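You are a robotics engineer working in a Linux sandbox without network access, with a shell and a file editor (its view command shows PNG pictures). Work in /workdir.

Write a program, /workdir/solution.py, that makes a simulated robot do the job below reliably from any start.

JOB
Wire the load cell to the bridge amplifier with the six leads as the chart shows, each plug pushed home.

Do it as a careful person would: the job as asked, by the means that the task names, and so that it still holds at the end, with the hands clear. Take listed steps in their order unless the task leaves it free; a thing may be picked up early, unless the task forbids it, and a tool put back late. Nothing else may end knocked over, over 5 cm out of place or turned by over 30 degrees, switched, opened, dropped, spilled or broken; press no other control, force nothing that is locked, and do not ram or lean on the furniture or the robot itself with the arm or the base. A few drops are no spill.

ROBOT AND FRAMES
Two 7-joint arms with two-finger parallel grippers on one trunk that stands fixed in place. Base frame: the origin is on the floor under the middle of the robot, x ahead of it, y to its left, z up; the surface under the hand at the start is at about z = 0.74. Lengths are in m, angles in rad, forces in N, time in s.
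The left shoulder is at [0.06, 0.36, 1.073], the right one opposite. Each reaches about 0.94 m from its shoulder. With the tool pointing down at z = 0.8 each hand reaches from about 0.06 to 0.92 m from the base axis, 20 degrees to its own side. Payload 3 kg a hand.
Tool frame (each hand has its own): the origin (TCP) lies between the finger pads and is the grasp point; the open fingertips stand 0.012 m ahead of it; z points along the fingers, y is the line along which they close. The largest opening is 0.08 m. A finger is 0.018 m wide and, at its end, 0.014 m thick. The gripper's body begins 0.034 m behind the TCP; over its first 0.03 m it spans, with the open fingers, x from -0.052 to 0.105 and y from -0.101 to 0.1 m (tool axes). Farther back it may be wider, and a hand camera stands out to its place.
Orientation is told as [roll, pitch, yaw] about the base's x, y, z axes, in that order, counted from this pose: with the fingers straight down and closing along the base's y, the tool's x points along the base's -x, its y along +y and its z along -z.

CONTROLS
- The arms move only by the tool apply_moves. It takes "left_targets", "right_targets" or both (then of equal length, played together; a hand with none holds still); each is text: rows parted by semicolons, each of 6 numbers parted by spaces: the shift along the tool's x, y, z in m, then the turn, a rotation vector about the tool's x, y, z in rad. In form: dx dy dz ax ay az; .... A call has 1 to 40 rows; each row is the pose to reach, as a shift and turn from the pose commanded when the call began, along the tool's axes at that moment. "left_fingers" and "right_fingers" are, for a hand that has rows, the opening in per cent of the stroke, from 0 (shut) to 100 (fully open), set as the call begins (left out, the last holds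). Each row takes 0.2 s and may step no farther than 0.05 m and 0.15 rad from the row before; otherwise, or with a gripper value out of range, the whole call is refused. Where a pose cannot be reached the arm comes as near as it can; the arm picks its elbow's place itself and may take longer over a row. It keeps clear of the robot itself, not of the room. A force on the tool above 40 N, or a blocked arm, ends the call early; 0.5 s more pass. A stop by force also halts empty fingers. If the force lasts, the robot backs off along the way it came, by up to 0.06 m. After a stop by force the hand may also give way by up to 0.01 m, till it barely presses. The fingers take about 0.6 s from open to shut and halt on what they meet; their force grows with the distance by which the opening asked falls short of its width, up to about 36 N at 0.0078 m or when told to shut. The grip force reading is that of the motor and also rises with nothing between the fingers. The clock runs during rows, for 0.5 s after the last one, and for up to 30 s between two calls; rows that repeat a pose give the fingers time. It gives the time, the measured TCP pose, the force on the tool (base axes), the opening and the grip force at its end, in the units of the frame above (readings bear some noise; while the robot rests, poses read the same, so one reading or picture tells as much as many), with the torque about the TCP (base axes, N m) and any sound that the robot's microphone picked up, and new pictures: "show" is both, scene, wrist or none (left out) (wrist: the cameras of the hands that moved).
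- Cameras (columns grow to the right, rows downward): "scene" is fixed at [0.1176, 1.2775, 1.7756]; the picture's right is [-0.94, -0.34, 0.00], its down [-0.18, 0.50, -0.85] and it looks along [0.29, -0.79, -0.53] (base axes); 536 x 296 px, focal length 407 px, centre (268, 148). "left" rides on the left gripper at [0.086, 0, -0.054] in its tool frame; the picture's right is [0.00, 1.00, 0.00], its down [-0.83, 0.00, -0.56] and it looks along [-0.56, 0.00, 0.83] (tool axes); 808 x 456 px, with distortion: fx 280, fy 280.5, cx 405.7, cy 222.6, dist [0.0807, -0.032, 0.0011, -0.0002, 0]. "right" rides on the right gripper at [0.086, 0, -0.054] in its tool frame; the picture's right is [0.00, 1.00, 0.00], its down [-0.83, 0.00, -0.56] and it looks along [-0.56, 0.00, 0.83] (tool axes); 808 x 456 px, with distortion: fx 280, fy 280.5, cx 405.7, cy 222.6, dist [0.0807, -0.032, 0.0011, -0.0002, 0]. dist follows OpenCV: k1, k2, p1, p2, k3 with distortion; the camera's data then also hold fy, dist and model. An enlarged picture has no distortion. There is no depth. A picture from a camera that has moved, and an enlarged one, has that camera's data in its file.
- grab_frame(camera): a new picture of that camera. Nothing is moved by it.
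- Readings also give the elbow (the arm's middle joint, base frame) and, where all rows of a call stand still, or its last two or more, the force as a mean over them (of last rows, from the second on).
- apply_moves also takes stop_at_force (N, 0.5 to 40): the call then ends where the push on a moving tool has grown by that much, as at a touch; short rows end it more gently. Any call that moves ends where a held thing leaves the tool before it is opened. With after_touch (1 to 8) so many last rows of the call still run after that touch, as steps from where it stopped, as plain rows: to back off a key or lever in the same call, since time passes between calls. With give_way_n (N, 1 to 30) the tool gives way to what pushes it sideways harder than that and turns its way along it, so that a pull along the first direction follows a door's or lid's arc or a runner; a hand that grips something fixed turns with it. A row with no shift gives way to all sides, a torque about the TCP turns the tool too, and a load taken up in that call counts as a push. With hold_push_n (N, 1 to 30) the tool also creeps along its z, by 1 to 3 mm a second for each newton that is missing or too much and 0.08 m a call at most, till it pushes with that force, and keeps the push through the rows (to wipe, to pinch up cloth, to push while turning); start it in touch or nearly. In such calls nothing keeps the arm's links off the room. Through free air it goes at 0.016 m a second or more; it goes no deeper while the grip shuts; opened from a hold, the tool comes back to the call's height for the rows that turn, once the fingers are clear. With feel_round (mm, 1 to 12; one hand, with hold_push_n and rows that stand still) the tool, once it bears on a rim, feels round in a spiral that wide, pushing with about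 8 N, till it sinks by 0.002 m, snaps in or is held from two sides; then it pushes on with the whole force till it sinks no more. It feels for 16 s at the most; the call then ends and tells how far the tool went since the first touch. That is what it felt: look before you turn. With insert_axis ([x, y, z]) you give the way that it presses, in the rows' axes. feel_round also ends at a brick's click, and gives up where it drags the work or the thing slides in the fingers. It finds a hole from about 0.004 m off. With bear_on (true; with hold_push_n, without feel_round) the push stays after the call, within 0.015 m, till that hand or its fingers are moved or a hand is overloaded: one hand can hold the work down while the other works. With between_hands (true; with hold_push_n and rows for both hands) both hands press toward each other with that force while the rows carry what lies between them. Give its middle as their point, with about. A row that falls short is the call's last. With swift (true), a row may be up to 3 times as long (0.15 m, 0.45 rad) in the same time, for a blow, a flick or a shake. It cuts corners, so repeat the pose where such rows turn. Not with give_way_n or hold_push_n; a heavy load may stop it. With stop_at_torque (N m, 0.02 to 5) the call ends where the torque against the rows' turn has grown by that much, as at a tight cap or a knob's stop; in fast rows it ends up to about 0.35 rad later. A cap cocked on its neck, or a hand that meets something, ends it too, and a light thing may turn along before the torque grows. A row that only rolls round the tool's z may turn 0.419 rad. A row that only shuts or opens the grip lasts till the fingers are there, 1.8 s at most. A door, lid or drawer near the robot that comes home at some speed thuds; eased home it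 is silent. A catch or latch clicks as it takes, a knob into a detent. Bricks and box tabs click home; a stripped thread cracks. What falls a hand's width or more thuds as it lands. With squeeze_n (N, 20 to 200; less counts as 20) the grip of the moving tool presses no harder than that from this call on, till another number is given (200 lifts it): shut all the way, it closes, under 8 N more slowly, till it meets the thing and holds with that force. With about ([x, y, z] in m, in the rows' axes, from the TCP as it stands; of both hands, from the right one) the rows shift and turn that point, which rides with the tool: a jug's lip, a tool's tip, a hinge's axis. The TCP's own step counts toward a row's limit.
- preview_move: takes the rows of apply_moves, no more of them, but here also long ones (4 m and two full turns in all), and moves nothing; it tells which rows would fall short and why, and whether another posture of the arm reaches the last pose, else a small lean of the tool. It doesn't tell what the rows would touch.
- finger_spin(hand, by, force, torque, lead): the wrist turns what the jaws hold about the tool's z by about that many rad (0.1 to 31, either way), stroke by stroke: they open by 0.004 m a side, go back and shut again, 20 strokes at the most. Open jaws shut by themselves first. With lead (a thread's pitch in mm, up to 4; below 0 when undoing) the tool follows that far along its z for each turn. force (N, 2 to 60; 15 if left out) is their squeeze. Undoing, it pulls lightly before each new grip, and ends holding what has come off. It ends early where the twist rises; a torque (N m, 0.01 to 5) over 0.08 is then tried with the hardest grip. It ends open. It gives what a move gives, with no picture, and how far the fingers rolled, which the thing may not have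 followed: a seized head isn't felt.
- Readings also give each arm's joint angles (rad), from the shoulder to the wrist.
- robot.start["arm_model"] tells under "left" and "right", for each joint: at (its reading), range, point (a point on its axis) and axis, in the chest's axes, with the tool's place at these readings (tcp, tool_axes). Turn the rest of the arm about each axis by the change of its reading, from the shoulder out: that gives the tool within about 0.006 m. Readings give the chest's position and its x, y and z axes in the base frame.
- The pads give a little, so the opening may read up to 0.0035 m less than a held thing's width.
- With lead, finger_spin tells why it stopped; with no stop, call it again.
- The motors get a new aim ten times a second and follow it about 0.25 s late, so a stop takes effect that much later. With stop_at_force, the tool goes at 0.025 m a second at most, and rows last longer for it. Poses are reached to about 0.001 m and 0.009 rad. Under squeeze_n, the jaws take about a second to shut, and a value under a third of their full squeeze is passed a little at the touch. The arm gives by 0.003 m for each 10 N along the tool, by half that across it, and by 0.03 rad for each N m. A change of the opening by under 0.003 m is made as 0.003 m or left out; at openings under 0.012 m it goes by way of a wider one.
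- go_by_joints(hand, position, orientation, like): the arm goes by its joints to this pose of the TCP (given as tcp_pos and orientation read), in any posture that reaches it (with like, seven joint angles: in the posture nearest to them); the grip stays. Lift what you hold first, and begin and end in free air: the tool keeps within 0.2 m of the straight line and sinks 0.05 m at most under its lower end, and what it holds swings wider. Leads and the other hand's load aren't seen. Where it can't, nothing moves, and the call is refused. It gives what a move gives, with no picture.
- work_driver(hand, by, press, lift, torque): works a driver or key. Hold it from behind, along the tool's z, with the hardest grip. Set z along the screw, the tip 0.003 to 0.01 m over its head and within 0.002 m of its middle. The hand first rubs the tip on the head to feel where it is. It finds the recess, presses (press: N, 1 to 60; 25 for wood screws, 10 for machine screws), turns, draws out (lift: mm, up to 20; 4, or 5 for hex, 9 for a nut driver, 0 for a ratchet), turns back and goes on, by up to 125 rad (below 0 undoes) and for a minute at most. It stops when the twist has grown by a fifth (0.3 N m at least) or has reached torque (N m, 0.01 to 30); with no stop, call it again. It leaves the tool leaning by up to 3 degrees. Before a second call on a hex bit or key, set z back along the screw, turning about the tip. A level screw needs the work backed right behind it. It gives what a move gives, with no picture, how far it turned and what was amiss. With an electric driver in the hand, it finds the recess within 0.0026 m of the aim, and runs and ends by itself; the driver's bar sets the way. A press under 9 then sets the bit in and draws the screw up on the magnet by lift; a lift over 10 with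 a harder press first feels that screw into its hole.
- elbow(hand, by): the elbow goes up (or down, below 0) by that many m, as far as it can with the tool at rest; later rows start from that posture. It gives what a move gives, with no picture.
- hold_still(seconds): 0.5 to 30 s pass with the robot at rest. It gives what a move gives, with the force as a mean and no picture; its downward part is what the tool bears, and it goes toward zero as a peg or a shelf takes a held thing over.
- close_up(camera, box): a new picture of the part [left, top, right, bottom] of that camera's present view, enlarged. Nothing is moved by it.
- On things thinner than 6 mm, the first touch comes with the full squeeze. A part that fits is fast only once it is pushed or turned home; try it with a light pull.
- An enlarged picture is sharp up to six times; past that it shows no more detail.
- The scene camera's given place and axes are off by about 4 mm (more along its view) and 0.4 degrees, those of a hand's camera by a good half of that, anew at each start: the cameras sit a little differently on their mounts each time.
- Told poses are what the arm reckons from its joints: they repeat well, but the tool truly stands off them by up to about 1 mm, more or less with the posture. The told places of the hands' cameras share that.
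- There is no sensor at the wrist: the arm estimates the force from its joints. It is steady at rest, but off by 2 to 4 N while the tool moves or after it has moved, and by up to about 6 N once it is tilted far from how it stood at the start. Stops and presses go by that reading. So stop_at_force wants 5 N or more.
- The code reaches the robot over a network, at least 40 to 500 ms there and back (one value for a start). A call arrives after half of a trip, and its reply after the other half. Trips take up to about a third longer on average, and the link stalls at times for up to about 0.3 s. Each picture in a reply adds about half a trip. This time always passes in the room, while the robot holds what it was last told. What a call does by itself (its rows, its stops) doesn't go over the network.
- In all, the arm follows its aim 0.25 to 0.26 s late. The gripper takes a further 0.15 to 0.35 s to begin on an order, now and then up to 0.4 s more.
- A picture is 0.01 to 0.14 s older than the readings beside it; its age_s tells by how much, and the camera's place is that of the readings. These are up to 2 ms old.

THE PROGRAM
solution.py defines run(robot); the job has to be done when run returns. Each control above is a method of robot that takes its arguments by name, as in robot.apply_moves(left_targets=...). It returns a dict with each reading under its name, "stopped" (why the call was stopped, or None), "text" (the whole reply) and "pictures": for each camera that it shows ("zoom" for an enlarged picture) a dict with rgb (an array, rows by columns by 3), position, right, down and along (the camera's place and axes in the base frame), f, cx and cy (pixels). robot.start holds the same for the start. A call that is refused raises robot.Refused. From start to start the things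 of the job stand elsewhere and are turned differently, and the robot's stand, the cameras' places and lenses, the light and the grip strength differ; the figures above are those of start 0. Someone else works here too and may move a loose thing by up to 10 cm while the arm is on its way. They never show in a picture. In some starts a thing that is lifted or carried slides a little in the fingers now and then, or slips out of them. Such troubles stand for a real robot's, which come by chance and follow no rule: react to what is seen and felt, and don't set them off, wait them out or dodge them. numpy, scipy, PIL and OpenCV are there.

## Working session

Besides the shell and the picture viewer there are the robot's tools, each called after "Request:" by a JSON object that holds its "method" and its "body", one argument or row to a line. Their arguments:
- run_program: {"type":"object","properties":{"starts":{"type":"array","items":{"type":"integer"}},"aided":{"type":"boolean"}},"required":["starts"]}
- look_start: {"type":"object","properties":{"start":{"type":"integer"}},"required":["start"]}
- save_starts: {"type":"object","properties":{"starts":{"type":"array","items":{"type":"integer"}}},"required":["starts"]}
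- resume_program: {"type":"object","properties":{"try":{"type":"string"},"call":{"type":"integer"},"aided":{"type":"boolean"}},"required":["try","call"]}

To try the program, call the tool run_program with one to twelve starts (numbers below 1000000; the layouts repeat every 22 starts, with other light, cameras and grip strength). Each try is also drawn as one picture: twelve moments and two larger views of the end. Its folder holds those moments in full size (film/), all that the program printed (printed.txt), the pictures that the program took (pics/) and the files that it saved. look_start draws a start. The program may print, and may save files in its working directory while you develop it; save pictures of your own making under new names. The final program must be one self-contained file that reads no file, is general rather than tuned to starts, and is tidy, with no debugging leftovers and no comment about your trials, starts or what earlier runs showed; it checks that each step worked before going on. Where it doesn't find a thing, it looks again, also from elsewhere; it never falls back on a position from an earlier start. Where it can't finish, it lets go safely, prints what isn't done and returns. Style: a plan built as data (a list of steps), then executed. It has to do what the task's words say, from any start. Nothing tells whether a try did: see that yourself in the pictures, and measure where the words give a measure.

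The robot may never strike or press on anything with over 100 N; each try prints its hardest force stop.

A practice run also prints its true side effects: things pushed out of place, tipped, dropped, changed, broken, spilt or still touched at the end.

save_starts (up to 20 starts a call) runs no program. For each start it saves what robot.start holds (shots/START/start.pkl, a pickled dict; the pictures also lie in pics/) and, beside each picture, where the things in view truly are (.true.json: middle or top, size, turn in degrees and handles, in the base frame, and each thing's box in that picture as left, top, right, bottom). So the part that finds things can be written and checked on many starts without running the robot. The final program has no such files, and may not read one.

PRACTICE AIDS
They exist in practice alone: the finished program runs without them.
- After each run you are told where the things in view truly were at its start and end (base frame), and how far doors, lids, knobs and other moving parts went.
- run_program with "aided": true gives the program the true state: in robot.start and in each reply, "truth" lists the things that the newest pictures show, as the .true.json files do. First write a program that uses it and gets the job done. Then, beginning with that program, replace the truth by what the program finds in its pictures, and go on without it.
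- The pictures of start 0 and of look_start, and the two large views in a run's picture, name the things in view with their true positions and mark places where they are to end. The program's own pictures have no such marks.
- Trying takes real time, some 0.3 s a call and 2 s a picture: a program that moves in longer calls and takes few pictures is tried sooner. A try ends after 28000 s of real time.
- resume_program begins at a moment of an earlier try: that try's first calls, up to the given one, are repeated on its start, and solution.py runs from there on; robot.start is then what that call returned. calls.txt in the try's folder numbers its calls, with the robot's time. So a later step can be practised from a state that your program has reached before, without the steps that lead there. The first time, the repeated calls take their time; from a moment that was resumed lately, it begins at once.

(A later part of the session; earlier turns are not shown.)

```bash
cd /workdir && cat src/68_plugging.py; cat devtail.py
```

```text
# ---------------------------------------------------------------- pushing a plug home

PUSH = 8.5                                      # less than it takes to shift the amplifier
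TWIST = rad(11)
SWAY = np.array([0.55, 1, 0.55, 0, -0.55, -1, -0.55, 0])
FIRM_LIE = np.array([0, 0, 0.002, rad(-6)])     # deeper in the fingers than a plug can be taken off the bench
STAYS = 0.007                                   # a plug that is this near home stays in when it is let go


class Plugging:
    """One plug's way into its socket.

    Pushed straight, a plug goes so stiffly that the light amplifier would slide off. So it is twisted to and fro
    about its pin under a gentle push, while the hand gives way sideways.
    """

    def __init__(self, hands, hand, boxes, name, index):
        self.hands, self.hand, self.box, self.index = hands, hand, boxes[name], index
        self.obstacles = [replace(box, filled=box.filled - {index}) if box is self.box else box for box in boxes.values()]
        self.socket = self.box.sockets()[index]
        self.axes = np.array([self.box.inward, self.box.leftward, UP])
        self.snaps, self.unloaded = hands.heard.count("snap"), hands.force(hand)

    @property
    def pose(self):
        return self.hands.pose(self.hand)

    @property
    def snapped(self):
        return self.hands.heard.count("snap") > self.snaps

    @property
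    def push(self):
        return self.axes @ (self.unloaded - self.hands.force(self.hand))

    def move(self, *waypoints, **options):
        return self.hands.move(self.hand, *waypoints, **options)

    def rolled(self, start, roll):
        """The pose turned about the socket's axis to this roll."""
        turn = Rotation.from_rotvec((roll - start[5]) * self.box.inward)
        return pose(self.socket + turn.apply(start[:3] - self.socket), start[3], start[4], roll)

    def short_of(self, home):
        return self.axes @ (self.rolled(home, self.pose[5]) - self.pose)[:3]

    def swing(self, start):
        """The middle and the reach of the twisting for which the hand has room at this pose."""
        def clear(roll):
            points = hand_points(self.rolled(start, roll))
            return points[:, 2].min() > BENCH + 0.004 and all(box.distance(points).min() > 0.001 for box in self.obstacles)

        rolls = [roll for roll in rad(np.arange(-23, 24, 2)) if clear(roll)] or [start[5]]
        reach = min(TWIST, np.ptp(rolls) / 2)
        return np.clip(0, rolls[0] + reach, rolls[-1] - reach), reach

    def twisting(self, step, middle, reach):
        """Poses that make a step (inward, leftward, up) while they roll the plug to and fro."""
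        return [shifted(self.rolled(self.pose, roll), share * np.dot(step, self.axes))
                for share, roll in zip(np.linspace(0.3, 1, len(SWAY)), middle + reach * SWAY)]

    def home(self, lie):
        """The tool's pose with the plug home, rolled away from what stands beside the socket."""
        level = socket_pose(self.box, self.index, lie)
        return self.rolled(level, self.swing(level)[0])

    def settle(self, target):
        """Close in on a pose, against the friction in the joints."""
        for share in (1, 0.7):
            self.move(self.pose + share * (target - self.pose), speed=0.006)
        self.unloaded = self.hands.force(self.hand)

    def feed(self, home):
        """Work the plug on till it snaps in, misses the hole, slides in the fingers or leaves the hand no room."""
        trace = []
        for _ in range(22):
            (gap, _, low), (push, aside, _) = self.short_of(home), self.push
            middle, reach = self.swing(shifted(self.pose, 0.002 * self.box.inward))
            trace.append(f"{gap*1000:.1f}:{push:.0f}" + (f"({np.degrees(middle):.0f}~{np.degrees(reach):.0f})" if abs(middle) > 0.01 or reach < TWIST - 0.01 else ""))
            if self.snapped or gap > PIN - 0.003 and push > 7 or gap < -0.005 or reach < rad(4) or abs(aside) > 11:
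                break
            advance = np.clip(0.0005 * (PUSH + 1 - push), -0.001, 0.002)
            sway = (middle, reach) if gap < PIN - 0.003 else (home[5], 0)
            if not self.move(*self.twisting([advance, -0.0002 * aside * (push > 4), 0.6 * (low + 0.0003)], *sway)):
                break
        log("  push", *trace, "SNAP" if self.snapped else "NO", self.push.round(1), low)

    def enter(self, home):
        """Bring the pin into the hole and feed it; tells whether it is far enough in to be let go."""
        inward = self.box.inward
        if self.move(shifted(home, 0.02 * UP - (PIN + 0.008) * inward), shifted(home, -(PIN + 0.007) * inward), speed=0.05):
            self.settle(shifted(home, -(PIN + 0.004) * inward))
            self.move(shifted(home, (0.002 - PIN) * inward), speed=0.012)
            self.feed(home)
        return self.snapped or self.short_of(home)[0] < STAYS

    def take_anew(self):
        """Grip a plug that droops in the socket, level it and feed it; tells whether there was one."""
        home = self.home(FIRM_LIE)
        level = shifted(home, -0.004 * self.box.inward)
        drooped = level + pose(-0.0014 * UP, tilt=rad(3))
        self.move(opening=0.018)
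        self.move(shifted(drooped, (self.pose - drooped)[2] / 2 * UP), drooped, speed=0.02)
        self.settle(drooped)
        self.move(opening=0)
        found = self.hands.opening(self.hand) > 0.009
        if found:
            self.move(level, speed=0.003)
            self.feed(home)
        return found

    def withdraw(self, home):
        """Work the pin out again, but rather leave it than drag the instrument along; tells whether it is out."""
        for _ in range(8):
            if self.short_of(home)[0] > PIN + 0.002:
                return True
            self.move(*self.twisting([-np.clip(0.0005 * (PUSH + self.push[0]), 0, 0.004), 0, 0], *self.swing(self.pose)))
        return False




import time as _time, pickle as _pickle, builtins as _b
np.set_printoptions(precision=4, suppress=True, linewidth=200, legacy='1.25')
_T0=_time.time(); _S={'n':0,'t':0,'pics':0}; _F=open('log.txt','w'); _J=open('joints.txt','w')
_MAXSET=7
class _Abort(Exception): pass
def log(*a):
    _b.print(f"[{_S['n']} {_S['t']:.0f}s]",*[round(float(v),4) if isinstance(v,(float,np.floating)) else v for v in a],file=_F,flush=True)
def print(*a):
    log('PRINT',*a)
    if isinstance(a[0],Exception):
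        _S.setdefault('set',[]).append(f"{_S['n']}:{str(a[0])[:60]}")
        if len(_S['set'])>=_MAXSET and not _S.get('loud'): raise _Abort()
    if _S.get('loud') or str(a[0]).startswith(('Not done','All ')): _b.print(f"[{_S['n']}]",*[str(v).replace(' lead to the ','>') for v in a])
Plug.__repr__=lambda p:f"<{p.colour} {p.centre[0]:.3f},{p.centre[1]:.3f} {np.degrees(p.yaw):.0f}d s{p.score:.2f}>"
Grip.__repr__=lambda g:f"<{g.hand} {g.pose[0]:.3f},{g.pose[1]:.3f} {np.degrees(g.pose[3]):.0f}d/{np.degrees(g.pose[4]):.0f} cost {g.cost:.2f} tail {g.tail:.2f} {'back' if g.backward else ''}>"
class _Proxy:
    def __init__(s,r): s.r=r; s.start=r.start; s.Refused=r.Refused
    def __getattr__(s,k):
        f=getattr(s.r,k)
        def g(**kw):
            o=f(**kw); _S['n']+=1; _S['t']=o.get('time',_S['t']); _S['last']=o
            if 'left_elbow' in o: _b.print(_S['n'],*[f"{h} {o[h+'_tcp_pos']} {o[h+'_orientation']} e{o[h+'_elbow']} q{o[h+'_joint angles']} f{o[h+'_wrist_force']} w{o[h+'_grip_width']}" for h in HANDS],file=_J,flush=True)
            h=[l for l in o['text'].splitlines() if l.startswith('heard')]
            if o.get('stopped') or (h and 'snap' not in h[0]): log('   !',o.get('stopped'),h)
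            return o
        return g
_picture=Hands.picture
def _pic(s,hand,around=None):
    p=_picture(s,hand,around); d=dict(p.__dict__); d['rgb']=cv2.imencode('.png',d['rgb'].astype('u1'))[1]; d['hidden']=cv2.imencode('.png',d['hidden'])[1]
    d.update(hand=hand,pose=s.pose(hand),opening=s.opening(hand),truth=_S['last'].get('truth'),boxes={k:dict(v.__dict__) for k,v in _S['job'].boxes.items()},seated=set(_S['job'].seated))
    import sys; fr=sys._getframe(1)
    while fr.f_code.co_name in ('picture','<listcomp>','<dictcomp>'): fr=fr.f_back
    _pickle.dump(d,open(f"p{_S['n']:04d}_{fr.f_code.co_name}_{hand[0]}{'' if around is None else 'z'}.pk",'wb'))
    return p
Hands.picture=_pic
_init=Job.__init__
def _ji(s,r): _S['job']=s; _init(s,r)
Job.__init__=_ji
_run=run
def run(robot):
    try: _run(_Proxy(robot))
    except _Abort: _b.print('ABORT')
    finally:
        if 'job' in _S: j=_S['job'];_b.print(len(j.seated),'seated',j.hands.heard.count('snap'),j.hands.heard.count('pop'),_S.get('set'))
        log('real',_time.time()-_T0,'cpu',_time.process_time())
```

```bash
cd /workdir && sed -n 1,250p src/70_job.py
```

```text
# ---------------------------------------------------------------- the job

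# Places (x, y to the hand's own side, z) and tilts from which the hands' cameras survey the bench.
LOOKOUTS = [((0.53, 0.22, 1.15), rad(-20)), ((0.45, 0.28, 1.12), rad(-25)), ((0.64, 0.34, 1.08), rad(-10))]
BOX_SIDE = {"cell": 1, "amplifier": -1}
SEARCH = [(0, 0), (0, 0.0015), (0.0013, -0.0008), (-0.0013, -0.0008)]     # leftward and upward from a socket's middle


class Job:
    def __init__(self, robot):
        self.hands = Hands(robot)
        self.boxes = {}
        self.bench = None
        self.order = list(COLOURS)
        self.pinned = {}
        self.stuck = []
        self.seated = set()
        self.tried = []

    def socket(self, colour, name):
        """Index of the socket that the chart gives a lead on this instrument."""
        cell, _, amplifier = CHART[COLOURS.index(colour)]
        return LABELS[name].index(cell if name == "cell" else amplifier)

    def open_ends(self, colour):
        return [name for name in LABELS if (colour, name) not in self.seated]

    # ---- moving

    def route(self, hand, target):
        """Waypoints that bring a hand to a pose over everything on the bench."""
        start = self.hands.pose(hand)
        return [shifted(end, max(TRAVEL - end[2], 0) * UP) for end in (start, target)] + [target]

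    def anchor(self, colour, name):
        """Where the cord leaves a plug that is in its socket."""
        return self.boxes[name].sockets()[self.socket(colour, name)] - 0.05 * self.boxes[name].inward

    def go(self, hand, *waypoints, **options):
        if not self.hands.move(hand, *waypoints, **options):
            raise Setback("a move was stopped: " + self.hands.reply["stopped"])

    def reached(self, hand, target):
        miss = self.hands.pose(hand) - target
        return np.linalg.norm(miss[:3]) < 0.01 and abs(miss[3:]).max() < 0.06

    def travel(self, targets, **options):
        if not self.hands.move_both({hand: self.route(hand, target) for hand, target in targets.items()}, **options):
            raise Setback("a move was stopped: " + self.hands.reply["stopped"])
        for hand, target in targets.items():
            if not self.reached(hand, target):
                raise Setback(f"the {hand} arm fell short")

    def stand(self, place, tilt):
        targets = {hand: camera_pose(np.multiply(place, [1, SIDE[hand], 1]), 0, tilt) for hand in HANDS}
        if any(self.hands.twisted(hand) for hand in HANDS):
            self.park()
        self.travel(targets, opening=STROKE)

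    def park(self):
        """Put down what the hands still hold, and take them well clear of the work."""
        hands = self.hands
        for hand in sorted(HANDS, key=hands.holds):
            if hands.holds(hand):
                here = hands.pose(hand)
                if here[2] > BENCH + 0.045:
                    hands.move(hand, *self.route(hand, pose([min(here[0], 0.6), here[1], TRAVEL], *here[3:])), speed=0.1)
                self.put_down(hand)
            if not self.reached(hand, PARKED[hand]):
                any(hands.move(hand, *self.route(hand, PARKED[hand]), speed=speed) for speed in (0.2, 0.05))
            if hands.twisted(hand) or not self.reached(hand, PARKED[hand]):
                log("untwist", hand, hands.pose(hand))
                hands.untwist(hand, PARKED[hand])

    # ---- looking

    def picture(self, hand, around=None):
        picture = self.hands.picture(hand, around)
        for box in self.boxes.values():
            for low, high in box.blocks():
                picture.hide(box.world(corners(low - 0.001, high + 0.001)))
        return picture

    def locate(self, picture, name):
        """Find an instrument in a picture: where it was last seen, or else anywhere."""
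        known = self.boxes.get(name)
        box = known and fit_box(known, picture)
        if not box or np.linalg.norm(box.middle - known.middle) > 0.004:
            guesses = box, known and fit_box(known, picture, reach=0.016), find_box(picture, name)
            fits = [fit for guess in guesses if guess and (fit := fit_box(guess, picture))]
            box = max(fits, key=lambda fit: fit.rings, default=None)
        if box:
            if known and np.linalg.norm(box.middle - known.middle) > 0.002: log("box", name, box.middle - known.middle, np.degrees(box.yaw - known.yaw))
            self.boxes[name] = replace(box, filled=known.filled) if known else box
        return box

    def find_instruments(self):
        """Look at both panels; gives the picture of each."""
        found = set()
        for place in ((0.52, 0.17, 0.93), (0.48, 0.22, 0.95), (0.56, 0.15, 0.92)):
            self.stand(place, rad(25))
            pictures = [self.hands.picture(hand) for hand in HANDS]
            found |= {name for name, picture in zip(LABELS, pictures) if self.locate(picture, name)}
            if len(found) == len(LABELS):
                return dict(zip(LABELS, pictures))
        raise Setback("the instruments were not found")

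    def plans(self, lookout):
        self.stand(*lookout)
        return [Plan(self.picture(hand), (0.62, 0.0), (0.36, 0.72), 0.0015) for hand in HANDS]

    def planner(self, survey):
        anchors = {colour: self.anchor(colour, name) for colour, name in self.seated}
        return Planner(self.hands, self.boxes, survey, self.bench, anchors, self.tried)

    def map_bench(self):
        """See where the bench is bare and which leads run under an instrument. Those nearest the panels go first."""
        survey = Survey([plan for lookout in LOOKOUTS[::-1] for plan in self.plans(lookout)])
        self.bench = survey.seen
        planner, plugs = self.planner(survey), {colour: survey.plugs(colour)[:2] for colour in COLOURS}
        for colour in COLOURS:
            if len(plugs[colour]) == 2 and (name := planner.pinning(plugs[colour])):
                self.pinned[colour] = name
        middle = np.mean([box.middle for box in self.boxes.values()], 0)
        self.order.sort(key=lambda colour: max((np.linalg.norm(plug.centre - middle) for plug in plugs[colour]), default=1))
        log("order", self.order)

    def find_lead(self, colour):
        """Survey the bench, from more and more places, till the lead's loose plugs are seen."""
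        plans, wanted = [], len(self.open_ends(colour))
        for lookout in LOOKOUTS:
            plans += self.plans(lookout)
            survey = Survey(plans)
            plugs = [plug for plug in survey.plugs(colour) if plug.score > 0.33][:wanted]
            if len(plugs) == wanted and plugs[-1].score > 0.47:
                break
        if not plugs:
            raise Setback(f"no loose {colour} plug is in sight")
        return self.planner(survey), plugs

    # ---- taking hold and letting go

    def aim(self, grip):
        """The grip's pose, corrected by a close look from over it."""
        middle = grip.pose[:3] * [1, 1, 0] + BENCH * UP
        plan = Plan(self.picture(grip.hand, middle + corners([-0.06, -0.06, 0], [0.06, 0.06, 0])), middle, 0.06, 0.0005)
        if grip.tail:
            points, _ = Survey([plan]).cord(grip.plug.colour)
            aside = heading(grip.pose[3] + np.pi / 2)
            near = points[(abs((points - middle) @ heading(grip.pose[3])) < 0.007) & (abs((points - middle) @ aside) < 0.012)]
            if len(near):
                return shifted(grip.pose, np.median((near - middle) @ aside) * aside)
        else:
            for plug in plan.plugs(grip.plug.colour):
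                if np.linalg.norm(plug.centre - grip.plug.centre) < 0.018 and abs(wrap(plug.yaw - grip.plug.yaw)) < rad(20):
                    return self.hands.unwound(grip.hand, plug_pose(plug, grip.backward, grip.pose[4], grip.skew))
        raise Setback(f"the {grip.plug.colour} lead is not where it was seen")

    def take(self, planner, grip):
        hands, hand = self.hands, grip.hand
        self.tried.append(grip)
        self.travel({**PARKED, hand: shifted(grip.pose, 0.125 * UP + 0.015 * heading(grip.pose[3]))}, opening=grip.opening)
        target = self.aim(grip)
        if planner.room(target) < 0.003:
            target[3] = grip.pose[3]
        if planner.room(target) < 0.001:
            raise Setback(f"there is no room for the hand at the {grip.plug.colour} lead")
        hands.move(hand, shifted(target, 0.09 * UP), shifted(target, 0.012 * UP), speed=0.1)
        hands.move(hand, target, speed=0.015, stop_at_force=6)
        hands.move(hand, opening=0)
        least, most = (0.001, 0.0055) if grip.tail else (0.009, 0.0125)
        if not least < hands.opening(hand) < most:
            hands.move(hand, opening=grip.opening)
            raise Setback(f"the fingers did not close on the {grip.plug.colour} lead alone")

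    def let_go(self, hand, away=0):
        self.hands.move(hand, opening=0.02)
        self.hands.move(hand, shifted(self.hands.pose(hand), 0.04 * UP + away), speed=0.08)

    def put_down(self, hand):
        here = self.hands.pose(hand)
        self.hands.move(hand, shifted(here, (lowest(here[4]) + 0.002 - here[2]) * UP), speed=0.012, stop_at_force=6)
        self.let_go(hand)

    def lift(self, grip, *waypoints):
        """Raise a lead gently; if it catches on something, put it back."""
        start = self.hands.pose(grip.hand)
        if not self.hands.move(grip.hand, *waypoints, stop_at_force=10):
            if self.hands.holds(grip.hand):
                self.go(grip.hand, shifted(start, min(self.hands.pose(grip.hand)[2] - start[2], 0.14) * UP), shifted(start, 0.012 * UP), speed=0.1)
                self.put_down(grip.hand)
            raise Setback(f"the {grip.plug.colour} lead did not come up freely")

    def laying_down(self, planner, grip, yaw, drapes=()):
        return planner.laying_down(grip, yaw, BOX_SIDE[self.open_ends(grip.plug.colour)[0]], drapes)

    def lay_down(self, grip, over, down):
        """Bring the plug of the held lead to a bare place and let go."""
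        start, height = self.hands.pose(grip.hand), max(over[2], TRAVEL)
        self.lift(grip, *(shifted(end, (height - end[2]) * UP) for end in (start, over)))
        self.go(grip.hand, over, shifted(down, 0.012 * UP), speed=0.1)
        self.put_down(grip.hand)

    def relocate(self, planner, grips, drapes=()):
        """Lay a plug elsewhere, by the best grip with which that can be done."""
        for grip in sorted(grips, key=lambda grip: grip.cost)[:25]:
            if poses := self.laying_down(planner, grip, grip.pose[3], drapes):
                log("relocate", grip)
                self.take(planner, grip)
                return self.lay_down(grip, *poses)
        raise Setback("no hand can get at a lead")

    def lay_out(self, planner, grip, name, curl):
        """Hoist a lead by the plug that is meant for this instrument, and lay its other plug ready."""
        hand, colour = grip.hand, grip.plug.colour
        over, lowered = planner.laying_out(grip, curl, self.anchor(colour, name))
        start = self.hands.pose(hand)
        self.lift(grip, shifted(start, 0.14 * UP), shifted((2 * start + over) / 3, 0.2 * UP), over)
        for target in (lowered, pose([0.52, 0.1 * SIDE[hand], 1.0], 0, TILT)):
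            self.go(hand, target, speed=0.1)
            if not self.hands.twisted(hand) or self.hands.untwist(hand, target):    # hoisting may turn the shoulder over
                break
        self.hands.untwist(hand, shifted(self.hover(colour, name), 0.135 * UP - 0.08 * self.boxes[name].inward))

    # ---- getting ready

    def draw_out(self, planner, plugs, box):
        """Lean the instrument with the right hand while the left one draws the lead out from under it."""
        hands, colour = self.hands, plugs[0].colour
        near, far = sorted(plugs, key=lambda plug: box.local(plug.centre)[0])
        bend = box.local((near.at(-0.19) + far.at(-0.19)) / 2)
        ways = [tipping_poses(box, way) for way in ((1, -1) if bend[0] < 0.06 else (-1, 1)) if (box.name, way) in TIPPING_HOLDS]
        ways = [way for way in ways if all(hands.slack("right", target) > 0.003 for target in way)]
        grips = [grip for plug in plugs for grip in planner.any_grips(plug) if grip.hand == "left"]
        if not (ways and grips):
            raise Setback(f"no hand can get at the {colour} lead")
        clear, touching, leaning = ways[self.stuck.count(colour) % len(ways)]
        grip = min(grips, key=lambda grip: grip.cost - 2 * grip.backward + 1.5 * (grip.plug is far))
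        start, end, rest = planner.drawing_out(grip, near if grip.plug is far else far, box)
        log("draw out", plugs, grip, end[:2], rest[:2], bend, len(ways))
        self.take(planner, grip)
        self.go("left", start, speed=0.05)
        self.travel({"right": shifted(clear, 0.05 * UP)}, opening=0)
        self.go("right", clear, speed=0.02, stop_at_force=8)
        drawn = (hands.move("right", touching, speed=0.003, stop_at_force=30)
                 and hands.move("right", leaning, speed=0.01, stop_at_force=25)
                 and hands.move("left", end, stop_at_force=8))
        log("drawn", drawn, hands.pose("left") - end, hands.force("left"), hands.force("right"))
        hands.move("right", touching, clear, speed=0.01)
        self.travel({"right": PARKED["right"]})
```

```bash
cd /workdir && sed -n 251,460p src/70_job.py
```

```text
        if drawn:
            del self.pinned[colour]
        else:
            self.stuck.append(colour)
        hands.move("left", rest if drawn else (start + hands.pose("left")) / 2, speed=0.05)
        self.put_down("left")

    def free(self, colour):
        if colour in self.pinned:
            planner, plugs = self.find_lead(colour)
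            if len(plugs) < 2:
                raise Setback(f"only one {colour} plug is in sight")
            self.draw_out(planner, plugs, self.boxes[self.pinned[colour]])
            self.find_instruments()
            self.map_bench()
        if colour in self.pinned:
            raise Setback(f"the {colour} lead still runs under the {self.pinned[colour]}")

    def make_room(self, name):
        """Push back the other instrument's near end if it stands so far forward that it is in the hand's way."""
        other = next(other for other in LABELS if other != name)
        index = 5 if BOX_SIDE[name] > 0 else 0
        for _ in range(2):
            box, near = self.boxes[name], self.boxes[other]
            ahead = -box.local(near.at(0, BOX_SIDE[name] * BOX_WIDTH / 2, 0))[0]
            if ahead < 0.012 or Plugging(self.hands, "right", self.boxes, name, index).swing(socket_pose(box, index, FIRM_LIE))[1] > rad(10.5):
                return
            clear, touching, pushed = pushing_poses(near, BOX_SIDE[name] * 0.1, ahead - 0.004)
            log("push back", other, ahead, self.hands.slack("right", pushed))
            self.travel({**PARKED, "right": shifted(clear, 0.04 * UP - 0.005 * near.inward)}, opening=0, speed=0.15)
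            all(self.hands.move("right", target, speed=speed, stop_at_force=limit)
                for target, speed, limit in ((clear, 0.02, 8), (touching, 0.003, 30), (pushed, 0.008, 30)))
            log("pushed", self.hands.force("right"))
            self.go("right", clear, speed=0.03)
            self.find_instruments()
        raise Setback(f"the {other} is still in the way")

    def drape(self, colour):
        return [self.anchor(colour, name) for name in LABELS]

    def clear_way(self, rank):
        """See that each later lead has a plug beyond the ground on which this one will fall."""
        if len(self.open_ends(self.order[rank])) < 2:
            return
        survey = None
        for later, colour in enumerate(self.order[rank + 1:], rank + 1):
            survey = survey or Survey(self.plans(LOOKOUTS[0]))
            plugs = survey.plugs(colour)[:len(self.open_ends(colour))]
            if plugs and all(overhung(plug.centre, self.drape(self.order[rank])) > 0 for plug in plugs):
                planner, survey = self.planner(survey), None
                log("clear", plugs)
                self.relocate(planner, [grip for plug in plugs for grip in planner.any_grips(plug)],
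                              [self.drape(earlier) for earlier in self.order[rank:later]])

    # ---- plugging in

    def hover(self, colour, name):
        box = self.boxes[name]
        return shifted(socket_pose(box, self.socket(colour, name)), 0.04 * UP - (PIN + 0.025) * box.inward)

    def look_at(self, hand, name):
        if not self.locate(self.hands.picture(hand), name):
            raise Setback(f"the {name} is not where it was seen")
        return self.boxes[name]

    def approach(self, hand, colour, name):
        """Carry a plug to over its socket, and see that the instrument still stands there."""
        for _ in range(3):
            hover = self.hover(colour, name)
            self.travel({hand: shifted(hover, (TRAVEL - hover[2]) * UP)}, speed=0.15)
            self.look_at(hand, name)
            if np.linalg.norm((self.hover(colour, name) - hover)[:3]) < 0.01:
                return
        raise Setback(f"the {name} does not stay in one place")

    def lie(self, hand):
        """See how the plug lies in the fingers, with the other hand's camera beside it."""
        hands, here = self.hands, self.hands.pose(hand)
        watcher, side, fits = OTHER[hand], -SIDE[hand], []
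        for behind in (0.125, 0.15):
            place = here[:3] - behind * heading(here[3]) + 0.32 * heading(here[3] + side * np.pi / 2)
            place = [place[0], max(place[1], RIGHTMOST), TRAVEL + 0.02]
            self.travel({watcher: camera_pose(place, here[3] - side * rad(65), rad(38))}, opening=STROKE)
            fits.append(held_plug(hands.picture(watcher, here[:3] + corners([-0.035, 0, -0.035], [0.05, 0, 0.02])), here))
            log("lie", np.r_[fits[-1][0][:3] * 1000, np.degrees(fits[-1][0][3])].round(1), fits[-1][1])
            if fits[-1][1] > 0.58:
                break
        return max(fits, key=lambda fit: fit[1])[0]

    def insert(self, hand, colour, name):
        self.approach(hand, colour, name)
        for leftward, upward in SEARCH:
            self.go(hand, self.hover(colour, name), speed=0.06)
            lie, box = self.lie(hand), self.look_at(hand, name)
            if not (self.hands.holds(hand) and rad(17) < TILT - lie[3] < rad(49)):
                raise Setback(f"the {colour} plug does not lie well in the fingers")
            plugging = Plugging(self.hands, hand, self.boxes, name, self.socket(colour, name))
            home = shifted(plugging.home(lie), leftward * box.leftward + upward * UP)
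            box.filled |= {plugging.index}
            if plugging.enter(home) or not plugging.withdraw(home):
                return self.finish(plugging, colour)
        raise Setback(f"the {colour} plug did not go into its socket")

    def finish(self, plugging, colour):
        """See that a plug that stands in its socket goes home, and let go of it."""
        box = plugging.box
        for _ in range(3):
            if plugging.snapped or not plugging.take_anew():
                break
        if plugging.snapped:
            self.seated.add((colour, box.name))
        self.let_go(plugging.hand, -0.015 * box.inward)
        if not plugging.snapped:
            raise Setback(f"the {colour} plug did not go home")

    def ways_to_plug(self, planner, plugs, ends):
        """Cost, grip, instrument and curl of each way to take one of these plugs straight to its socket."""
        for plug, other in zip(plugs, plugs[::-1]):
            curl = planner.curl(plug, other) if other is not plug else 0
            for grip in planner.plug_grips(plug):
                for name in ends:
                    home = socket_pose(self.boxes[name], self.socket(plug.colour, name))
                    strain = planner.strain(grip.hand, home)
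                    if strain < 1 and (grip.hand == "right" or home[1] > RIGHTMOST + 0.29):
                        yield grip.cost + strain + 1.5 * (curl == BOX_SIDE[name]), grip, name, curl or -BOX_SIDE[name]

    def connect(self, rank):
        """Plug in both ends of a lead; where neither plug lies handy, lay one anew."""
        colour = self.order[rank]
        for _ in range(7):
            ends = self.open_ends(colour)
            if not ends:
                return
            planner, plugs = self.find_lead(colour)
            log(colour, plugs)
            ways = list(self.ways_to_plug(planner, plugs, ends))
            handy = [way for way in ways if way[1].cost < 2]
            if not handy:
                grips = [grip for plug in plugs for grip in planner.any_grips(plug)]
                handy = [way for way in ways if way[1].cost <= min(grip.cost for grip in grips)]
            if not handy:
                self.relocate(planner, grips)
                continue
            _, grip, name, curl = min(handy, key=lambda way: way[0])
            log("direct", name, grip, "twisted" * (curl == BOX_SIDE[name]))
            self.take(planner, grip)
            try:
                if len(ends) == 2:
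                    self.lay_out(planner, grip, name, curl)
                else:
                    self.lift(grip, shifted(self.hands.pose(grip.hand), 0.12 * UP))
                self.insert(grip.hand, colour, name)
            except Setback as trouble:
                log("trouble", trouble)
                if self.hands.holds(grip.hand):
                    self.lay_down(planner, grip)
                raise
        raise Setback(f"the {colour} lead did not come to lie handy")

    # ---- checking

    def press_home(self, colour, name):
        """Take hold of a plug that stands in its socket, and push it."""
        hands, index = self.hands, self.socket(colour, name)
        hand = max(HANDS, key=lambda hand: hands.slack(hand, socket_pose(self.boxes[name], index)))
        self.travel({**PARKED, hand: self.hover(colour, name)}, opening=0.02, speed=0.1)
        self.look_at(hand, name)
        self.finish(Plugging(hands, hand, self.boxes, name, index), colour)

    def inspect(self):
        """Strike off the plugs that have left their sockets, and press those that were not heard to go home."""
        for name, picture in self.find_instruments().items():
            box = self.boxes[name]
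            box.filled = frozenset(index for index in box.filled if not vacant(picture, box, index))
        standing = {(colour, name) for colour in COLOURS for name in LABELS if self.socket(colour, name) in self.boxes[name].filled}
        self.seated &= standing
        log("inspect", len(standing), len(self.seated), self.hands.heard.count("snap"), self.hands.heard.count("pop"))
        for end in sorted(standing - self.seated):
            self.press_home(*end)

    def attempt(self, step, *arguments):
        """Carry out a step of the plan; after a setback, clear the hands, look round and begin the step anew."""
        for again in (False, True, True, True):
            try:
                if again:
                    self.park()
                    self.inspect()
                return step(*arguments)
            except (Setback, self.hands.robot.Refused) as trouble:
                print(trouble)


def run(robot):
    job = Job(robot)
    wiring = [(step, rank) for rank in range(len(CHART)) for step in (job.clear_way, job.connect)]
    plan = [(job.find_instruments,), (job.map_bench,),
            *((job.free, colour) for colour in COLOURS), *((job.make_room, name) for name in LABELS),
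            *wiring, (job.inspect,), *wiring, (job.inspect,), (job.park,)]
    for step in plan:
        job.attempt(*step)
    missing = [f"{colour} lead to the {name}" for colour in COLOURS for name in job.open_ends(colour)]
    print("Not done: " + ", ".join(missing) if missing else "All twelve plugs are home.")
```

```bash
cd /workdir && grep -n "refused\|   !\|PRINT\|untwist" runs/051_start*/log.txt | cut -c1-230; for k in 25 39; do echo == $k; head -30 runs/051_start$k/log.txt | cut -c1-260; done
```

```text
runs/051_start23/log.txt:20:[150 293s] untwist left [ 0.5196  0.4705  1.0999 -0.002  -0.004  -0.002 ]
runs/051_start23/log.txt:25:[183 354s] untwist left [ 0.5198  0.4707  1.0998 -0.003   0.002   0.    ]
runs/051_start23/log.txt:37:[249 496s] untwist right [ 0.5215 -0.4702  1.102   0.005   0.     -0.003 ]
runs/051_start23/log.txt:47:[327 657s] untwist left [ 0.5208  0.4692  1.0998 -0.002  -0.005  -0.002 ]
runs/051_start23/log.txt:51:[339 706s] refused left [0.4903 0.1363 1.11   0.     0.5236 0.    ] [2.639, 0.74, -2.145, 2.531, 0.618, 0.641, 0.077]
runs/051_start23/log.txt:65:[427 882s] untwist left [ 0.5196  0.4699  1.0988 -0.003   0.003  -0.005 ]
runs/051_start23/log.txt:78:[507 1045s] untwist left [ 0.5204  0.4702  1.0994  0.002  -0.      0.    ]
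runs/051_start23/log.txt:79:[509 1050s] untwist right [ 0.5191 -0.4707  1.0985 -0.002   0.002   0.002 ]
runs/051_start23/log.txt:81:[515 1063s] PRINT All twelve plugs are home.
runs/051_start25/log.txt:7:[65 167s] untwist left [ 0.52    0.4697  1.0998  0.002  -0.002  -0.002 ]
runs/051_start25/log.txt:10:[84 214s]    ! stopped in row 27 (right hand): the force on the tool passed its limit at 40 N (the readings are from after the stop); the commanded pose is now the measured one []
runs/051_start25/log.txt:16:[103 272s] refused right [ 0.6223 -0.0677  1.11    0.      0.5236  0.    ] [-1.717, -0.065, 2.217, 2.072, -0.36, 0.602, 0.768]
runs/051_start25/log.txt:29:[191 476s] untwist left [ 0.521   0.4703  1.0997 -0.003  -0.002  -0.002 ]
runs/051_start25/log.txt:36:[233 567s]    ! stopped in row 5 (right hand): the force on the tool changed by as much as was asked; the commanded pose now lies on the row's line, as far along as the tool got []
runs/051_start25/log.txt:44:[301 742s] untwist left [ 0.5204  0.4698  1.0998 -0.001   0.001  -0.001 ]
runs/051_start25/log.txt:54:[351 894s] untwist right [ 0.521  -0.4697  1.0999  0.002  -0.007  -0.002 ]
runs/051_start25/log.txt:59:[389 980s] untwist right [ 0.5208 -0.471   1.0993  0.003  -0.002   0.    ]
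runs/051_start25/log.txt:76:[492 1241s]    ! stopped in row 5 (right hand): the force on the tool changed by as much as was asked; the commanded pose now lies on the row's line, as far along as the tool got []
runs/051_start25/log.txt:81:[516 1293s] untwist left [ 0.5196  0.47    1.0989  0.     -0.     -0.002 ]
runs/051_start25/log.txt:82:[518 1301s] untwist right [ 0.5214 -0.4711  1.0997  0.002  -0.002   0.007 ]
runs/051_start25/log.txt:84:[524 1317s] PRINT All twelve plugs are home.
runs/051_start26/log.txt:29:[206 448s] untwist left [ 0.5207  0.47    1.1009 -0.002   0.001   0.007 ]
runs/051_start26/log.txt:44:[303 661s] untwist left [0.5198 0.4706 1.099  0.     0.004  0.    ]
runs/051_start26/log.txt:45:[305 669s] untwist right [ 0.5198 -0.4684  1.1012 -0.      0.004  -0.007 ]
runs/051_start26/log.txt:53:[350 774s]    ! stopped in row 2 (right hand): the force on the tool changed by as much as was asked; the commanded pose now lies on the row's line, as far along as the tool got []
runs/051_start26/log.txt:55:[354 782s] PRINT the red lead did not come up freely
runs/051_start26/log.txt:59:[367 809s]    ! stopped in row 3 (right hand): the force on the tool changed by as much as was asked; the commanded pose now lies on the row's line, as far along as the tool got []
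runs/051_start26/log.txt:61:[371 816s] PRINT the red lead did not come up freely
runs/051_start26/log.txt:65:[384 843s]    ! stopped in row 3 (right hand): the force on the tool changed by as much as was asked; the commanded pose now lies on the row's line, as far along as the tool got []
runs/051_start26/log.txt:67:[388 850s] PRINT the red lead did not come up freely
runs/051_start26/log.txt:86:[502 1112s] untwist left [ 0.5201  0.47    1.1001 -0.007  -0.      0.    ]
runs/051_start26/log.txt:88:[509 1130s] PRINT All twelve plugs are home.
runs/051_start27/log.txt:4:[36 80s]    ! None ['heard: thud']
runs/051_start27/log.txt:18:[133 289s]    ! stopped in row 6 (right hand): the force on the tool changed by as much as was asked; the commanded pose now lies on the row's line, as far along as the tool got []
runs/051_start27/log.txt:36:[257 536s] untwist left [ 0.5197  0.4706  1.0994 -0.      0.002  -0.002 ]
runs/051_start27/log.txt:37:[259 542s] untwist right [ 0.5222 -0.4703  1.1008  0.002  -0.002   0.    ]
runs/051_start27/log.txt:48:[330 696s] untwist left [ 0.5199  0.4703  1.1006  0.005  -0.      0.    ]
runs/051_start27/log.txt:59:[405 865s] untwist left [ 0.5194  0.4704  1.0996  0.008  -0.002  -0.002 ]
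runs/051_start27/log.txt:69:[478 1035s] untwist left [ 0.519   0.4701  1.1001  0.003  -0.002  -0.004 ]
runs/051_start27/log.txt:70:[480 1040s] untwist right [ 0.5207 -0.4701  1.101  -0.      0.002  -0.002 ]
runs/051_start27/log.txt:74:[497 1093s] refused left [0.5263 0.0763 1.11   0.     0.5236 0.    ] [2.606, 0.463, -2.058, 2.363, 0.227, 0.56, 0.426]
runs/051_start27/log.txt:83:[556 1206s] untwist left [ 0.5193  0.4696  1.1004 -0.002   0.007   0.003 ]
runs/051_start27/log.txt:85:[563 1221s] PRINT All twelve plugs are home.
runs/051_start29/log.txt:19:[147 349s] untwist left [ 0.5186  0.4695  1.0994  0.002   0.002  -0.002 ]
runs/051_start29/log.txt:33:[248 594s] untwist left [ 0.5196  0.4697  1.0985  0.     -0.002  -0.007 ]
runs/051_start29/log.txt:43:[317 764s] untwist left [ 0.5198  0.4701  1.1002  0.004  -0.003  -0.001 ]
runs/051_start29/log.txt:53:[379 923s] untwist left [ 0.5225  0.4701  1.1015 -0.002  -0.      0.002 ]
runs/051_start29/log.txt:54:[381 932s] untwist right [ 0.5203 -0.4703  1.099  -0.002   0.004   0.007 ]
runs/051_start29/log.txt:64:[446 1111s] untwist left [ 0.5192  0.4708  1.099   0.005   0.001  -0.005 ]
runs/051_start29/log.txt:65:[448 1117s] untwist right [ 0.5195 -0.47    1.0998  0.004   0.004   0.003 ]
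runs/051_start29/log.txt:68:[457 1133s] PRINT All twelve plugs are home.
runs/051_start30/log.txt:14:[90 173s]    ! stopped in row 5 (left hand): the force on the tool changed by as much as was asked; the commanded pose now lies on the row's line, as far along as the tool got []
runs/051_start30/log.txt:29:[194 416s] untwist left [ 0.5202  0.4706  1.1001  0.     -0.002  -0.002 ]
runs/051_start30/log.txt:43:[290 622s] untwist left [ 0.5199  0.4699  1.0995  0.004   0.005  -0.002 ]
runs/051_start30/log.txt:53:[363 791s] untwist left [ 0.5184  0.4702  1.0981  0.     -0.002  -0.005 ]
runs/051_start30/log.txt:64:[433 957s] untwist left [ 0.5201  0.4713  1.1003 -0.004   0.003   0.002 ]
runs/051_start30/log.txt:65:[435 964s] untwist right [ 0.5193 -0.4697  1.0999  0.     -0.002   0.    ]
runs/051_start30/log.txt:67:[441 976s] PRINT All twelve plugs are home.
runs/051_start33/log.txt:3:[19 21s]    ! stopped in row 5 (left hand): the force on the tool changed by as much as was asked; the commanded pose now lies on the row's line, as far along as the tool got []
runs/051_start33/log.txt:5:[30 68s]    ! stopped in row 8 (left hand): the force on the tool changed by as much as was asked; the commanded pose now lies on the row's line, as far along as the tool got []
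runs/051_start33/log.txt:38:[264 535s] untwist left [ 0.5193  0.4697  1.0999  0.002  -0.002   0.    ]
runs/051_start33/log.txt:60:[399 853s] refused left [0.5503 0.2323 1.11   0.     0.5236 0.    ] [2.51, 0.555, -2.243, 2.503, 0.562, 0.541, -0.124]
runs/051_start33/log.txt:70:[477 1004s] PRINT All twelve plugs are home.
runs/051_start36/log.txt:23:[161 358s] untwist left [ 0.5208  0.4697  1.1005 -0.004  -0.003   0.003 ]
runs/051_start36/log.txt:42:[289 665s] untwist left [ 0.5201  0.47    1.101  -0.004  -0.002   0.001 ]
runs/051_start36/log.txt:52:[356 831s] untwist right [ 0.5204 -0.4706  1.1    -0.     -0.     -0.002 ]
runs/051_start36/log.txt:62:[421 1004s] untwist left [ 0.5213  0.4695  1.1007 -0.003  -0.      0.002 ]
runs/051_start36/log.txt:65:[431 1024s] PRINT All twelve plugs are home.
runs/051_start38/log.txt:4:[33 72s]    ! stopped in row 6 (left hand): the force on the tool changed by as much as was asked; the commanded pose now lies on the row's line, as far along as the tool got []
runs/051_start38/log.txt:18:[122 246s] untwist left [ 0.5202  0.4706  1.1     0.     -0.003   0.    ]
runs/051_start38/log.txt:19:[124 252s] untwist right [ 0.5179 -0.4716  1.1002 -0.003   0.002   0.005 ]
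runs/051_start38/log.txt:22:[135 268s]    ! stopped in row 4 (right hand): the force on the tool changed by as much as was asked; the commanded pose now lies on the row's line, as far along as the tool got []
runs/051_start38/log.txt:30:[202 410s] untwist left [ 0.5193  0.4699  1.0988 -0.002  -0.     -0.002 ]
runs/051_start38/log.txt:40:[266 546s] untwist left [ 0.5199  0.4706  1.1006 -0.005   0.      0.002 ]
runs/051_start38/log.txt:51:[342 711s] untwist right [ 0.5212 -0.4703  1.1014  0.002  -0.001   0.002 ]
runs/051_start38/log.txt:63:[405 861s] untwist left [ 0.5207  0.4705  1.1001 -0.002   0.002   0.005 ]
runs/051_start38/log.txt:64:[407 867s] untwist right [ 0.5211 -0.4701  1.0996  0.004   0.002   0.003 ]
runs/051_start38/log.txt:67:[417 884s] PRINT the fingers did not close on the yellow lead alone
runs/051_start38/log.txt:68:[418 886s] untwist right [ 0.4841 -0.1813  0.9043  0.4539  0.459  -0.0063]
runs/051_start38/log.txt:72:[431 906s] PRINT the fingers did not close on the yellow lead alone
runs/051_start38/log.txt:73:[432 908s] untwist right [ 0.4849 -0.1826  0.9065  0.407   0.459   0.    ]
runs/051_start38/log.txt:91:[517 1078s] untwist right [ 0.5184 -0.4699  1.0988  0.      0.005   0.    ]
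runs/051_start38/log.txt:102:[589 1230s] untwist right [ 0.5201 -0.4697  1.1007 -0.005   0.002  -0.004 ]
runs/051_start38/log.txt:104:[595 1244s] PRINT All twelve plugs are home.
runs/051_start39/log.txt:3:[22 34s] PRINT the right arm fell short
runs/051_start39/log.txt:6:[40 72s] PRINT the right arm fell short
runs/051_start39/log.txt:9:[58 110s] PRINT the right arm fell short
runs/051_start39/log.txt:13:[87 197s] untwist left [ 0.5201  0.4684  1.1001  0.002  -0.005  -0.002 ]
runs/051_start39/log.txt:14:[96 216s] untwist right [ 0.5195 -0.4704  1.0996  0.005   0.002   0.002 ]
runs/051_start39/log.txt:26:[170 387s] untwist right [ 0.5203 -0.4714  1.0991  0.001  -0.003   0.005 ]
runs/051_start39/log.txt:36:[249 577s] untwist left [ 0.5212  0.4697  1.1006 -0.004  -0.005   0.002 ]
runs/051_start39/log.txt:46:[317 739s] untwist left [ 0.5203  0.471   1.0998 -0.003   0.002   0.001 ]
runs/051_start39/log.txt:56:[382 910s] untwist left [ 0.5207  0.471   1.0995 -0.002   0.002  -0.002 ]
runs/051_start39/log.txt:57:[384 916s] untwist right [ 0.5188 -0.4698  1.0995 -0.002   0.007   0.004 ]
runs/051_start39/log.txt:82:[538 1295s] PRINT All twelve plugs are home.
runs/051_start40/log.txt:4:[22 25s]    ! stopped in row 5 (right hand): the force on the tool changed by as much as was asked; the commanded pose now lies on the row's line, as far along as the tool got []
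runs/051_start40/log.txt:21:[139 280s] untwist left [0.5209 0.4698 1.1008 0.002  0.     0.005 ]
runs/051_start40/log.txt:22:[141 287s] untwist right [ 0.5191 -0.4692  1.1005 -0.005   0.003   0.    ]
runs/051_start40/log.txt:32:[208 425s] untwist left [ 0.5196  0.4706  1.0988  0.002  -0.     -0.006 ]
runs/051_start40/log.txt:33:[210 430s] untwist right [ 0.5195 -0.4706  1.0999  0.      0.005   0.002 ]
runs/051_start40/log.txt:44:[280 588s] untwist left [ 0.5199  0.4703  1.0986 -0.002   0.004   0.    ]
runs/051_start40/log.txt:56:[345 737s] untwist right [ 0.5187 -0.4701  1.0999 -0.005   0.002  -0.002 ]
runs/051_start40/log.txt:68:[412 885s] untwist left [ 0.5189  0.469   1.0986 -0.002  -0.     -0.002 ]
runs/051_start40/log.txt:69:[414 893s] untwist right [ 0.5199 -0.4699  1.1006 -0.      0.007  -0.004 ]
runs/051_start40/log.txt:72:[423 907s] PRINT All twelve plugs are home.
runs/051_start41/log.txt:17:[128 266s] untwist right [ 0.5193 -0.4705  1.0993  0.      0.004   0.004 ]
runs/051_start41/log.txt:24:[157 353s] refused right [ 0.4903 -0.0077  1.11    0.      0.5236  0.    ] [-1.663, 0.211, 2.449, 2.257, -0.723, 0.782, 1.229]
runs/051_start41/log.txt:31:[208 449s] untwist left [0.5175 0.4699 1.0995 0.007  0.003  0.    ]
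runs/051_start41/log.txt:41:[277 600s] untwist right [ 0.5201 -0.4714  1.098   0.     -0.      0.003 ]
runs/051_start41/log.txt:54:[362 786s] untwist left [ 0.5197  0.4697  1.0996 -0.002   0.002  -0.001 ]
runs/051_start41/log.txt:77:[515 1132s] untwist left [ 0.5195  0.4697  1.1002  0.     -0.002  -0.001 ]
runs/051_start41/log.txt:78:[517 1140s] untwist right [ 0.5212 -0.4703  1.1011  0.004  -0.005   0.    ]
runs/051_start41/log.txt:80:[523 1152s] PRINT All twelve plugs are home.
== 25
[12 14s] order ['green', 'white', 'black', 'blue', 'red', 'yellow']
[15 18s] draw out [<red 0.748,0.255 107d s0.68>, <red 0.791,0.272 107d s0.65>] <left 0.748,0.255 -73d/0 cost 1.20 tail 0.00 back> [0.4273 0.4817] [0.4073 0.4425] [0.0912 0.0206 0.006 ] 2
[26 64s] drawn True [ 0.0001 -0.0011 -0.0008  0.0037 -0.004   0.003 ] [ 0.8 -0.6 -0.6] [9.4 6.1 2.3]
[44 96s] order ['green', 'white', 'black', 'blue', 'yellow', 'red']
[47 100s] draw out [<green 0.685,-0.016 108d s0.72>, <green 0.640,-0.028 107d s0.70>] <left 0.640,-0.028 -73d/25 cost 1.27 tail 0.00 back> [0.4383 0.3238] [0.446  0.2793] [-0.0153  0.0278  0.006 ] 1
[58 147s] drawn True [-0.0016 -0.0013 -0.0016 -0.001   0.0017 -0.0036] [ 0.6  0.4 -0.1] [-10.3   1.5   3. ]
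[65 167s] untwist left [ 0.52    0.4697  1.0998  0.002  -0.002  -0.002 ]
[80 193s] order ['white', 'black', 'blue', 'yellow', 'green', 'red']
[80 193s] push back amplifier 0.0418 0.1436
[84 214s]    ! stopped in row 27 (right hand): the force on the tool passed its limit at 40 N (the readings are from after the stop); the commanded pose is now the measured one []
[84 214s] pushed [-3.1  1.6  1.7]
[88 220s] box amplifier [0.0203 0.0057 0.0001] -10.7465
[96 234s] white [<white 0.651,-0.250 117d s0.76>, <white 0.611,-0.272 117d s0.76>]
[96 234s] direct cell <right 0.615,-0.280 97d/30 cost 1.23 tail 0.00 > 
[101 247s] landing <white 0.620,-0.144 -58d s0.06>
[103 272s] refused right [ 0.6223 -0.0677  1.11    0.      0.5236  0.    ] [-1.717, -0.065, 2.217, 2.072, -0.36, 0.602, 0.768]
[108 283s] box cell [-0.0002  0.0007  0.002 ] -0.0797
[111 290s] lie [1.5 0.  1.1 0.7] 0.7049
[123 315s]   push 11.4:2 9.1:4 7.2:3 5.4:1 4.0:4 2.1:7 0.7:2 -1.0:7 SNAP [ 7.  -0.9 -0.7] 0.0001
[128 322s] white [<white 0.635,-0.165 -31d s0.81>]
[128 322s] direct amplifier <right 0.627,-0.160 -31d/30 cost 0.00 tail 0.00 > 
[139 349s] lie [0.  0.  1.3 0.2] 0.7247
[152 377s]   push 11.1:1 9.5:3 7.1:0 5.6:4 4.3:5 3.0:10 2.2:6 1.3:7 -0.3:6 SNAP [ 5.9 -2.1  1.1] -0.0003
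[160 388s] black [<black 0.602,-0.103 116d s0.76>, <black 0.491,-0.049 99d s0.73>]
[160 388s] direct cell <right 0.492,-0.058 99d/30 cost 0.00 tail 0.00 > 
[165 400s] landing <black 0.512,-0.048 -58d s0.06>
[174 439s] lie [-0.1  0.   1.  -0.3] 0.7308
[188 469s]   push 11.0:-2 9.3:2 7.6:5 5.1:2 3.8:5 2.7:7 1.9:9 0.9:6 -0.1:10 -1.0:5 SNAP [ 5.3 -2.1  0.2] 0.0
[191 476s] untwist left [ 0.521   0.4703  1.0997 -0.003  -0.002  -0.002 ]
[196 486s] black [<black 0.505,-0.036 -43d s0.80>]
== 39
[12 13s] order ['green', 'blue', 'black', 'white', 'yellow', 'red']
[15 17s] draw out [<green 0.679,-0.014 117d s0.67>, <green 0.638,-0.034 118d s0.65>] <left 0.638,-0.034 -62d/0 cost 1.00 tail 0.00 back> [0.415  0.3126] [0.415  0.3126] [-0.009  -0.0541  0.006 ] 1
[22 34s] PRINT the right arm fell short
[30 51s] inspect 0 0 0 0
[33 55s] draw out [<green 0.640,-0.037 120d s0.70>, <green 0.679,-0.013 115d s0.67>] <left 0.673,-0.068 -3d/10 cost 1.90 tail 0.05 back> [0.4295 0.2641] [0.4295 0.2641] [-0.0091 -0.0563  0.006 ] 1
[40 72s] PRINT the right arm fell short
[48 90s] inspect 0 0 0 0
[51 94s] draw out [<green 0.636,-0.040 126d s0.70>, <green 0.679,-0.014 117d s0.69>] <left 0.688,-0.069 -9d/10 cost 2.40 tail 0.06 back> [0.414  0.2246] [0.414  0.2246] [ 0.0007 -0.0502  0.006 ] 1
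[58 110s] PRINT the right arm fell short
[66 128s] inspect 0 0 0 0
[69 131s] draw out [<green 0.679,-0.013 116d s0.68>, <green 0.641,-0.035 118d s0.67>] <left 0.641,-0.035 -62d/25 cost 2.66 tail 0.00 back> [0.45   0.3393] [0.45   0.3393] [-0.0104 -0.0561  0.006 ] 1
[80 178s] drawn True [ 0.001   0.0003  0.0006 -0.0011  0.0017 -0.0027] [-2.  -1.8  0. ] [-9.   0.3  2.5]
[87 197s] untwist left [ 0.5201  0.4684  1.1001  0.002  -0.005  -0.002 ]
[96 216s] untwist right [ 0.5195 -0.4704  1.0996  0.005   0.002   0.002 ]
[103 225s] order ['blue', 'white', 'black', 'yellow', 'red', 'green']
[109 232s] blue [<blue 0.597,-0.005 104d s0.71>, <blue 0.596,-0.104 57d s0.68>]
[109 232s] direct amplifier <right 0.591,-0.112 57d/30 cost 0.00 tail 0.00 > 
[114 243s] landing <blue 0.620,-0.096 58d s0.06>
[122 279s] lie [ 0.4 -0.   0.6  0.5] 0.7001
[139 316s]   push 12.1:5 10.1:5 8.6:8 6.6:5 5.6:1 4.4:7 3.3:8 2.9:9 2.2:10 1.8:4 0.7:10 0.2:5 -0.6:9 SNAP [ 8.7  1.5 -0.1] -0.0005
[144 324s] blue [<blue 0.605,-0.062 96d s0.68>]
[144 324s] direct cell <right 0.606,-0.071 96d/30 cost 0.13 tail 0.00 > 
[152 346s] box cell [0.     0.002  0.0005] 0.2467
[155 353s] lie [-3.6  0.   1.1  0.5] 0.7164
[166 375s]   push 11.1:1 10.1:1 7.7:2 5.3:-2 4.2:2 2.4:2 -0.1:2 SNAP [2.4 1.4 0.4] -0.0001
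[170 387s] untwist right [ 0.5203 -0.4714  1.0991  0.001  -0.003   0.005 ]
[177 395s] white [<white 0.619,-0.131 102d s0.71>, <white 0.689,-0.212 132d s0.70>]
[177 395s] direct cell <right 0.620,-0.140 102d/30 cost 0.69 tail 0.00 > 
[182 408s] landing <white 0.620,-0.216 -58d s0.05>
[190 445s] lie [-0.8  0.   1.3  0.5] 0.6984
```

```bash
cd /workdir && cat tgap.py; ls runs/051_start23 | head -20; ls runs/051_start23 | grep -v pk; tail -n1 runs/051_start*/log.txt | grep real
```

```text
from dev import *
def tbox(t,name):
    for x in t:
        if ('load cell' in x['name'] if name=='cell' else 'amplifier' in x['name']) and 'size' in x: return x
for f in sys.argv[1:]:
    for g in sorted(glob.glob(f)):
        d=L(g);t=d['truth'] or []
        o=[]
        for x in t:
            if x['name'].endswith('plug') and x['centre'][2]>0.77:
                for k,v in d['boxes'].items():
                    b=Box(**v);l=b.local(np.array(x['centre']))
                    i=abs(SOCKET_OFFSETS-l[1]).argmin()
                    if abs(l[0])<0.04 and abs(SOCKET_OFFSETS[i]-l[1])<0.01:
                        o.append(f"{x['name'][:-5]}>{k[0]}{i} x{l[0]*1000:.1f} y{(l[1]-SOCKET_OFFSETS[i])*1000:.1f} z{(l[2]-0.04)*1000:.1f} t{x.get('tilt')}")
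        print(g.split('/')[-2][4:],g.split('/')[-1][1:12],' | '.join(o))
calls.txt
film
film.png
joints.txt
log.txt
p0002_find_instruments_l.pk
p0003_find_instruments_r.pk
p0005_plans_l.pk
p0006_plans_r.pk
p0008_plans_l.pk
p0009_plans_r.pk
p0011_plans_l.pk
p0012_plans_r.pk
p0014_plans_l.pk
p0015_plans_r.pk
p0017_plans_l.pk
p0018_plans_r.pk
p0020_aim_lz.pk
p0037_find_instruments_l.pk
p0038_find_instruments_r.pk
calls.txt
film
film.png
joints.txt
log.txt
pics
printed.txt
solution.py
[515 1063s] real 2598.3404 cpu 30.7065
[524 1317s] real 2737.0866 cpu 33.6469
[509 1130s] real 2598.1477 cpu 30.111
[563 1221s] real 2858.703 cpu 35.8911
[457 1133s] real 2421.6363 cpu 28.0823
[441 976s] real 2171.5792 cpu 26.4196
[477 1004s] real 2376.9077 cpu 28.5986
[431 1024s] real 2279.2064 cpu 24.0454
[595 1244s] real 2674.3069 cpu 37.0564
[538 1295s] real 2760.381 cpu 32.1093
[423 907s] real 2121.6888 cpu 24.2391
[523 1152s] real 2644.4489 cpu 31.914
```

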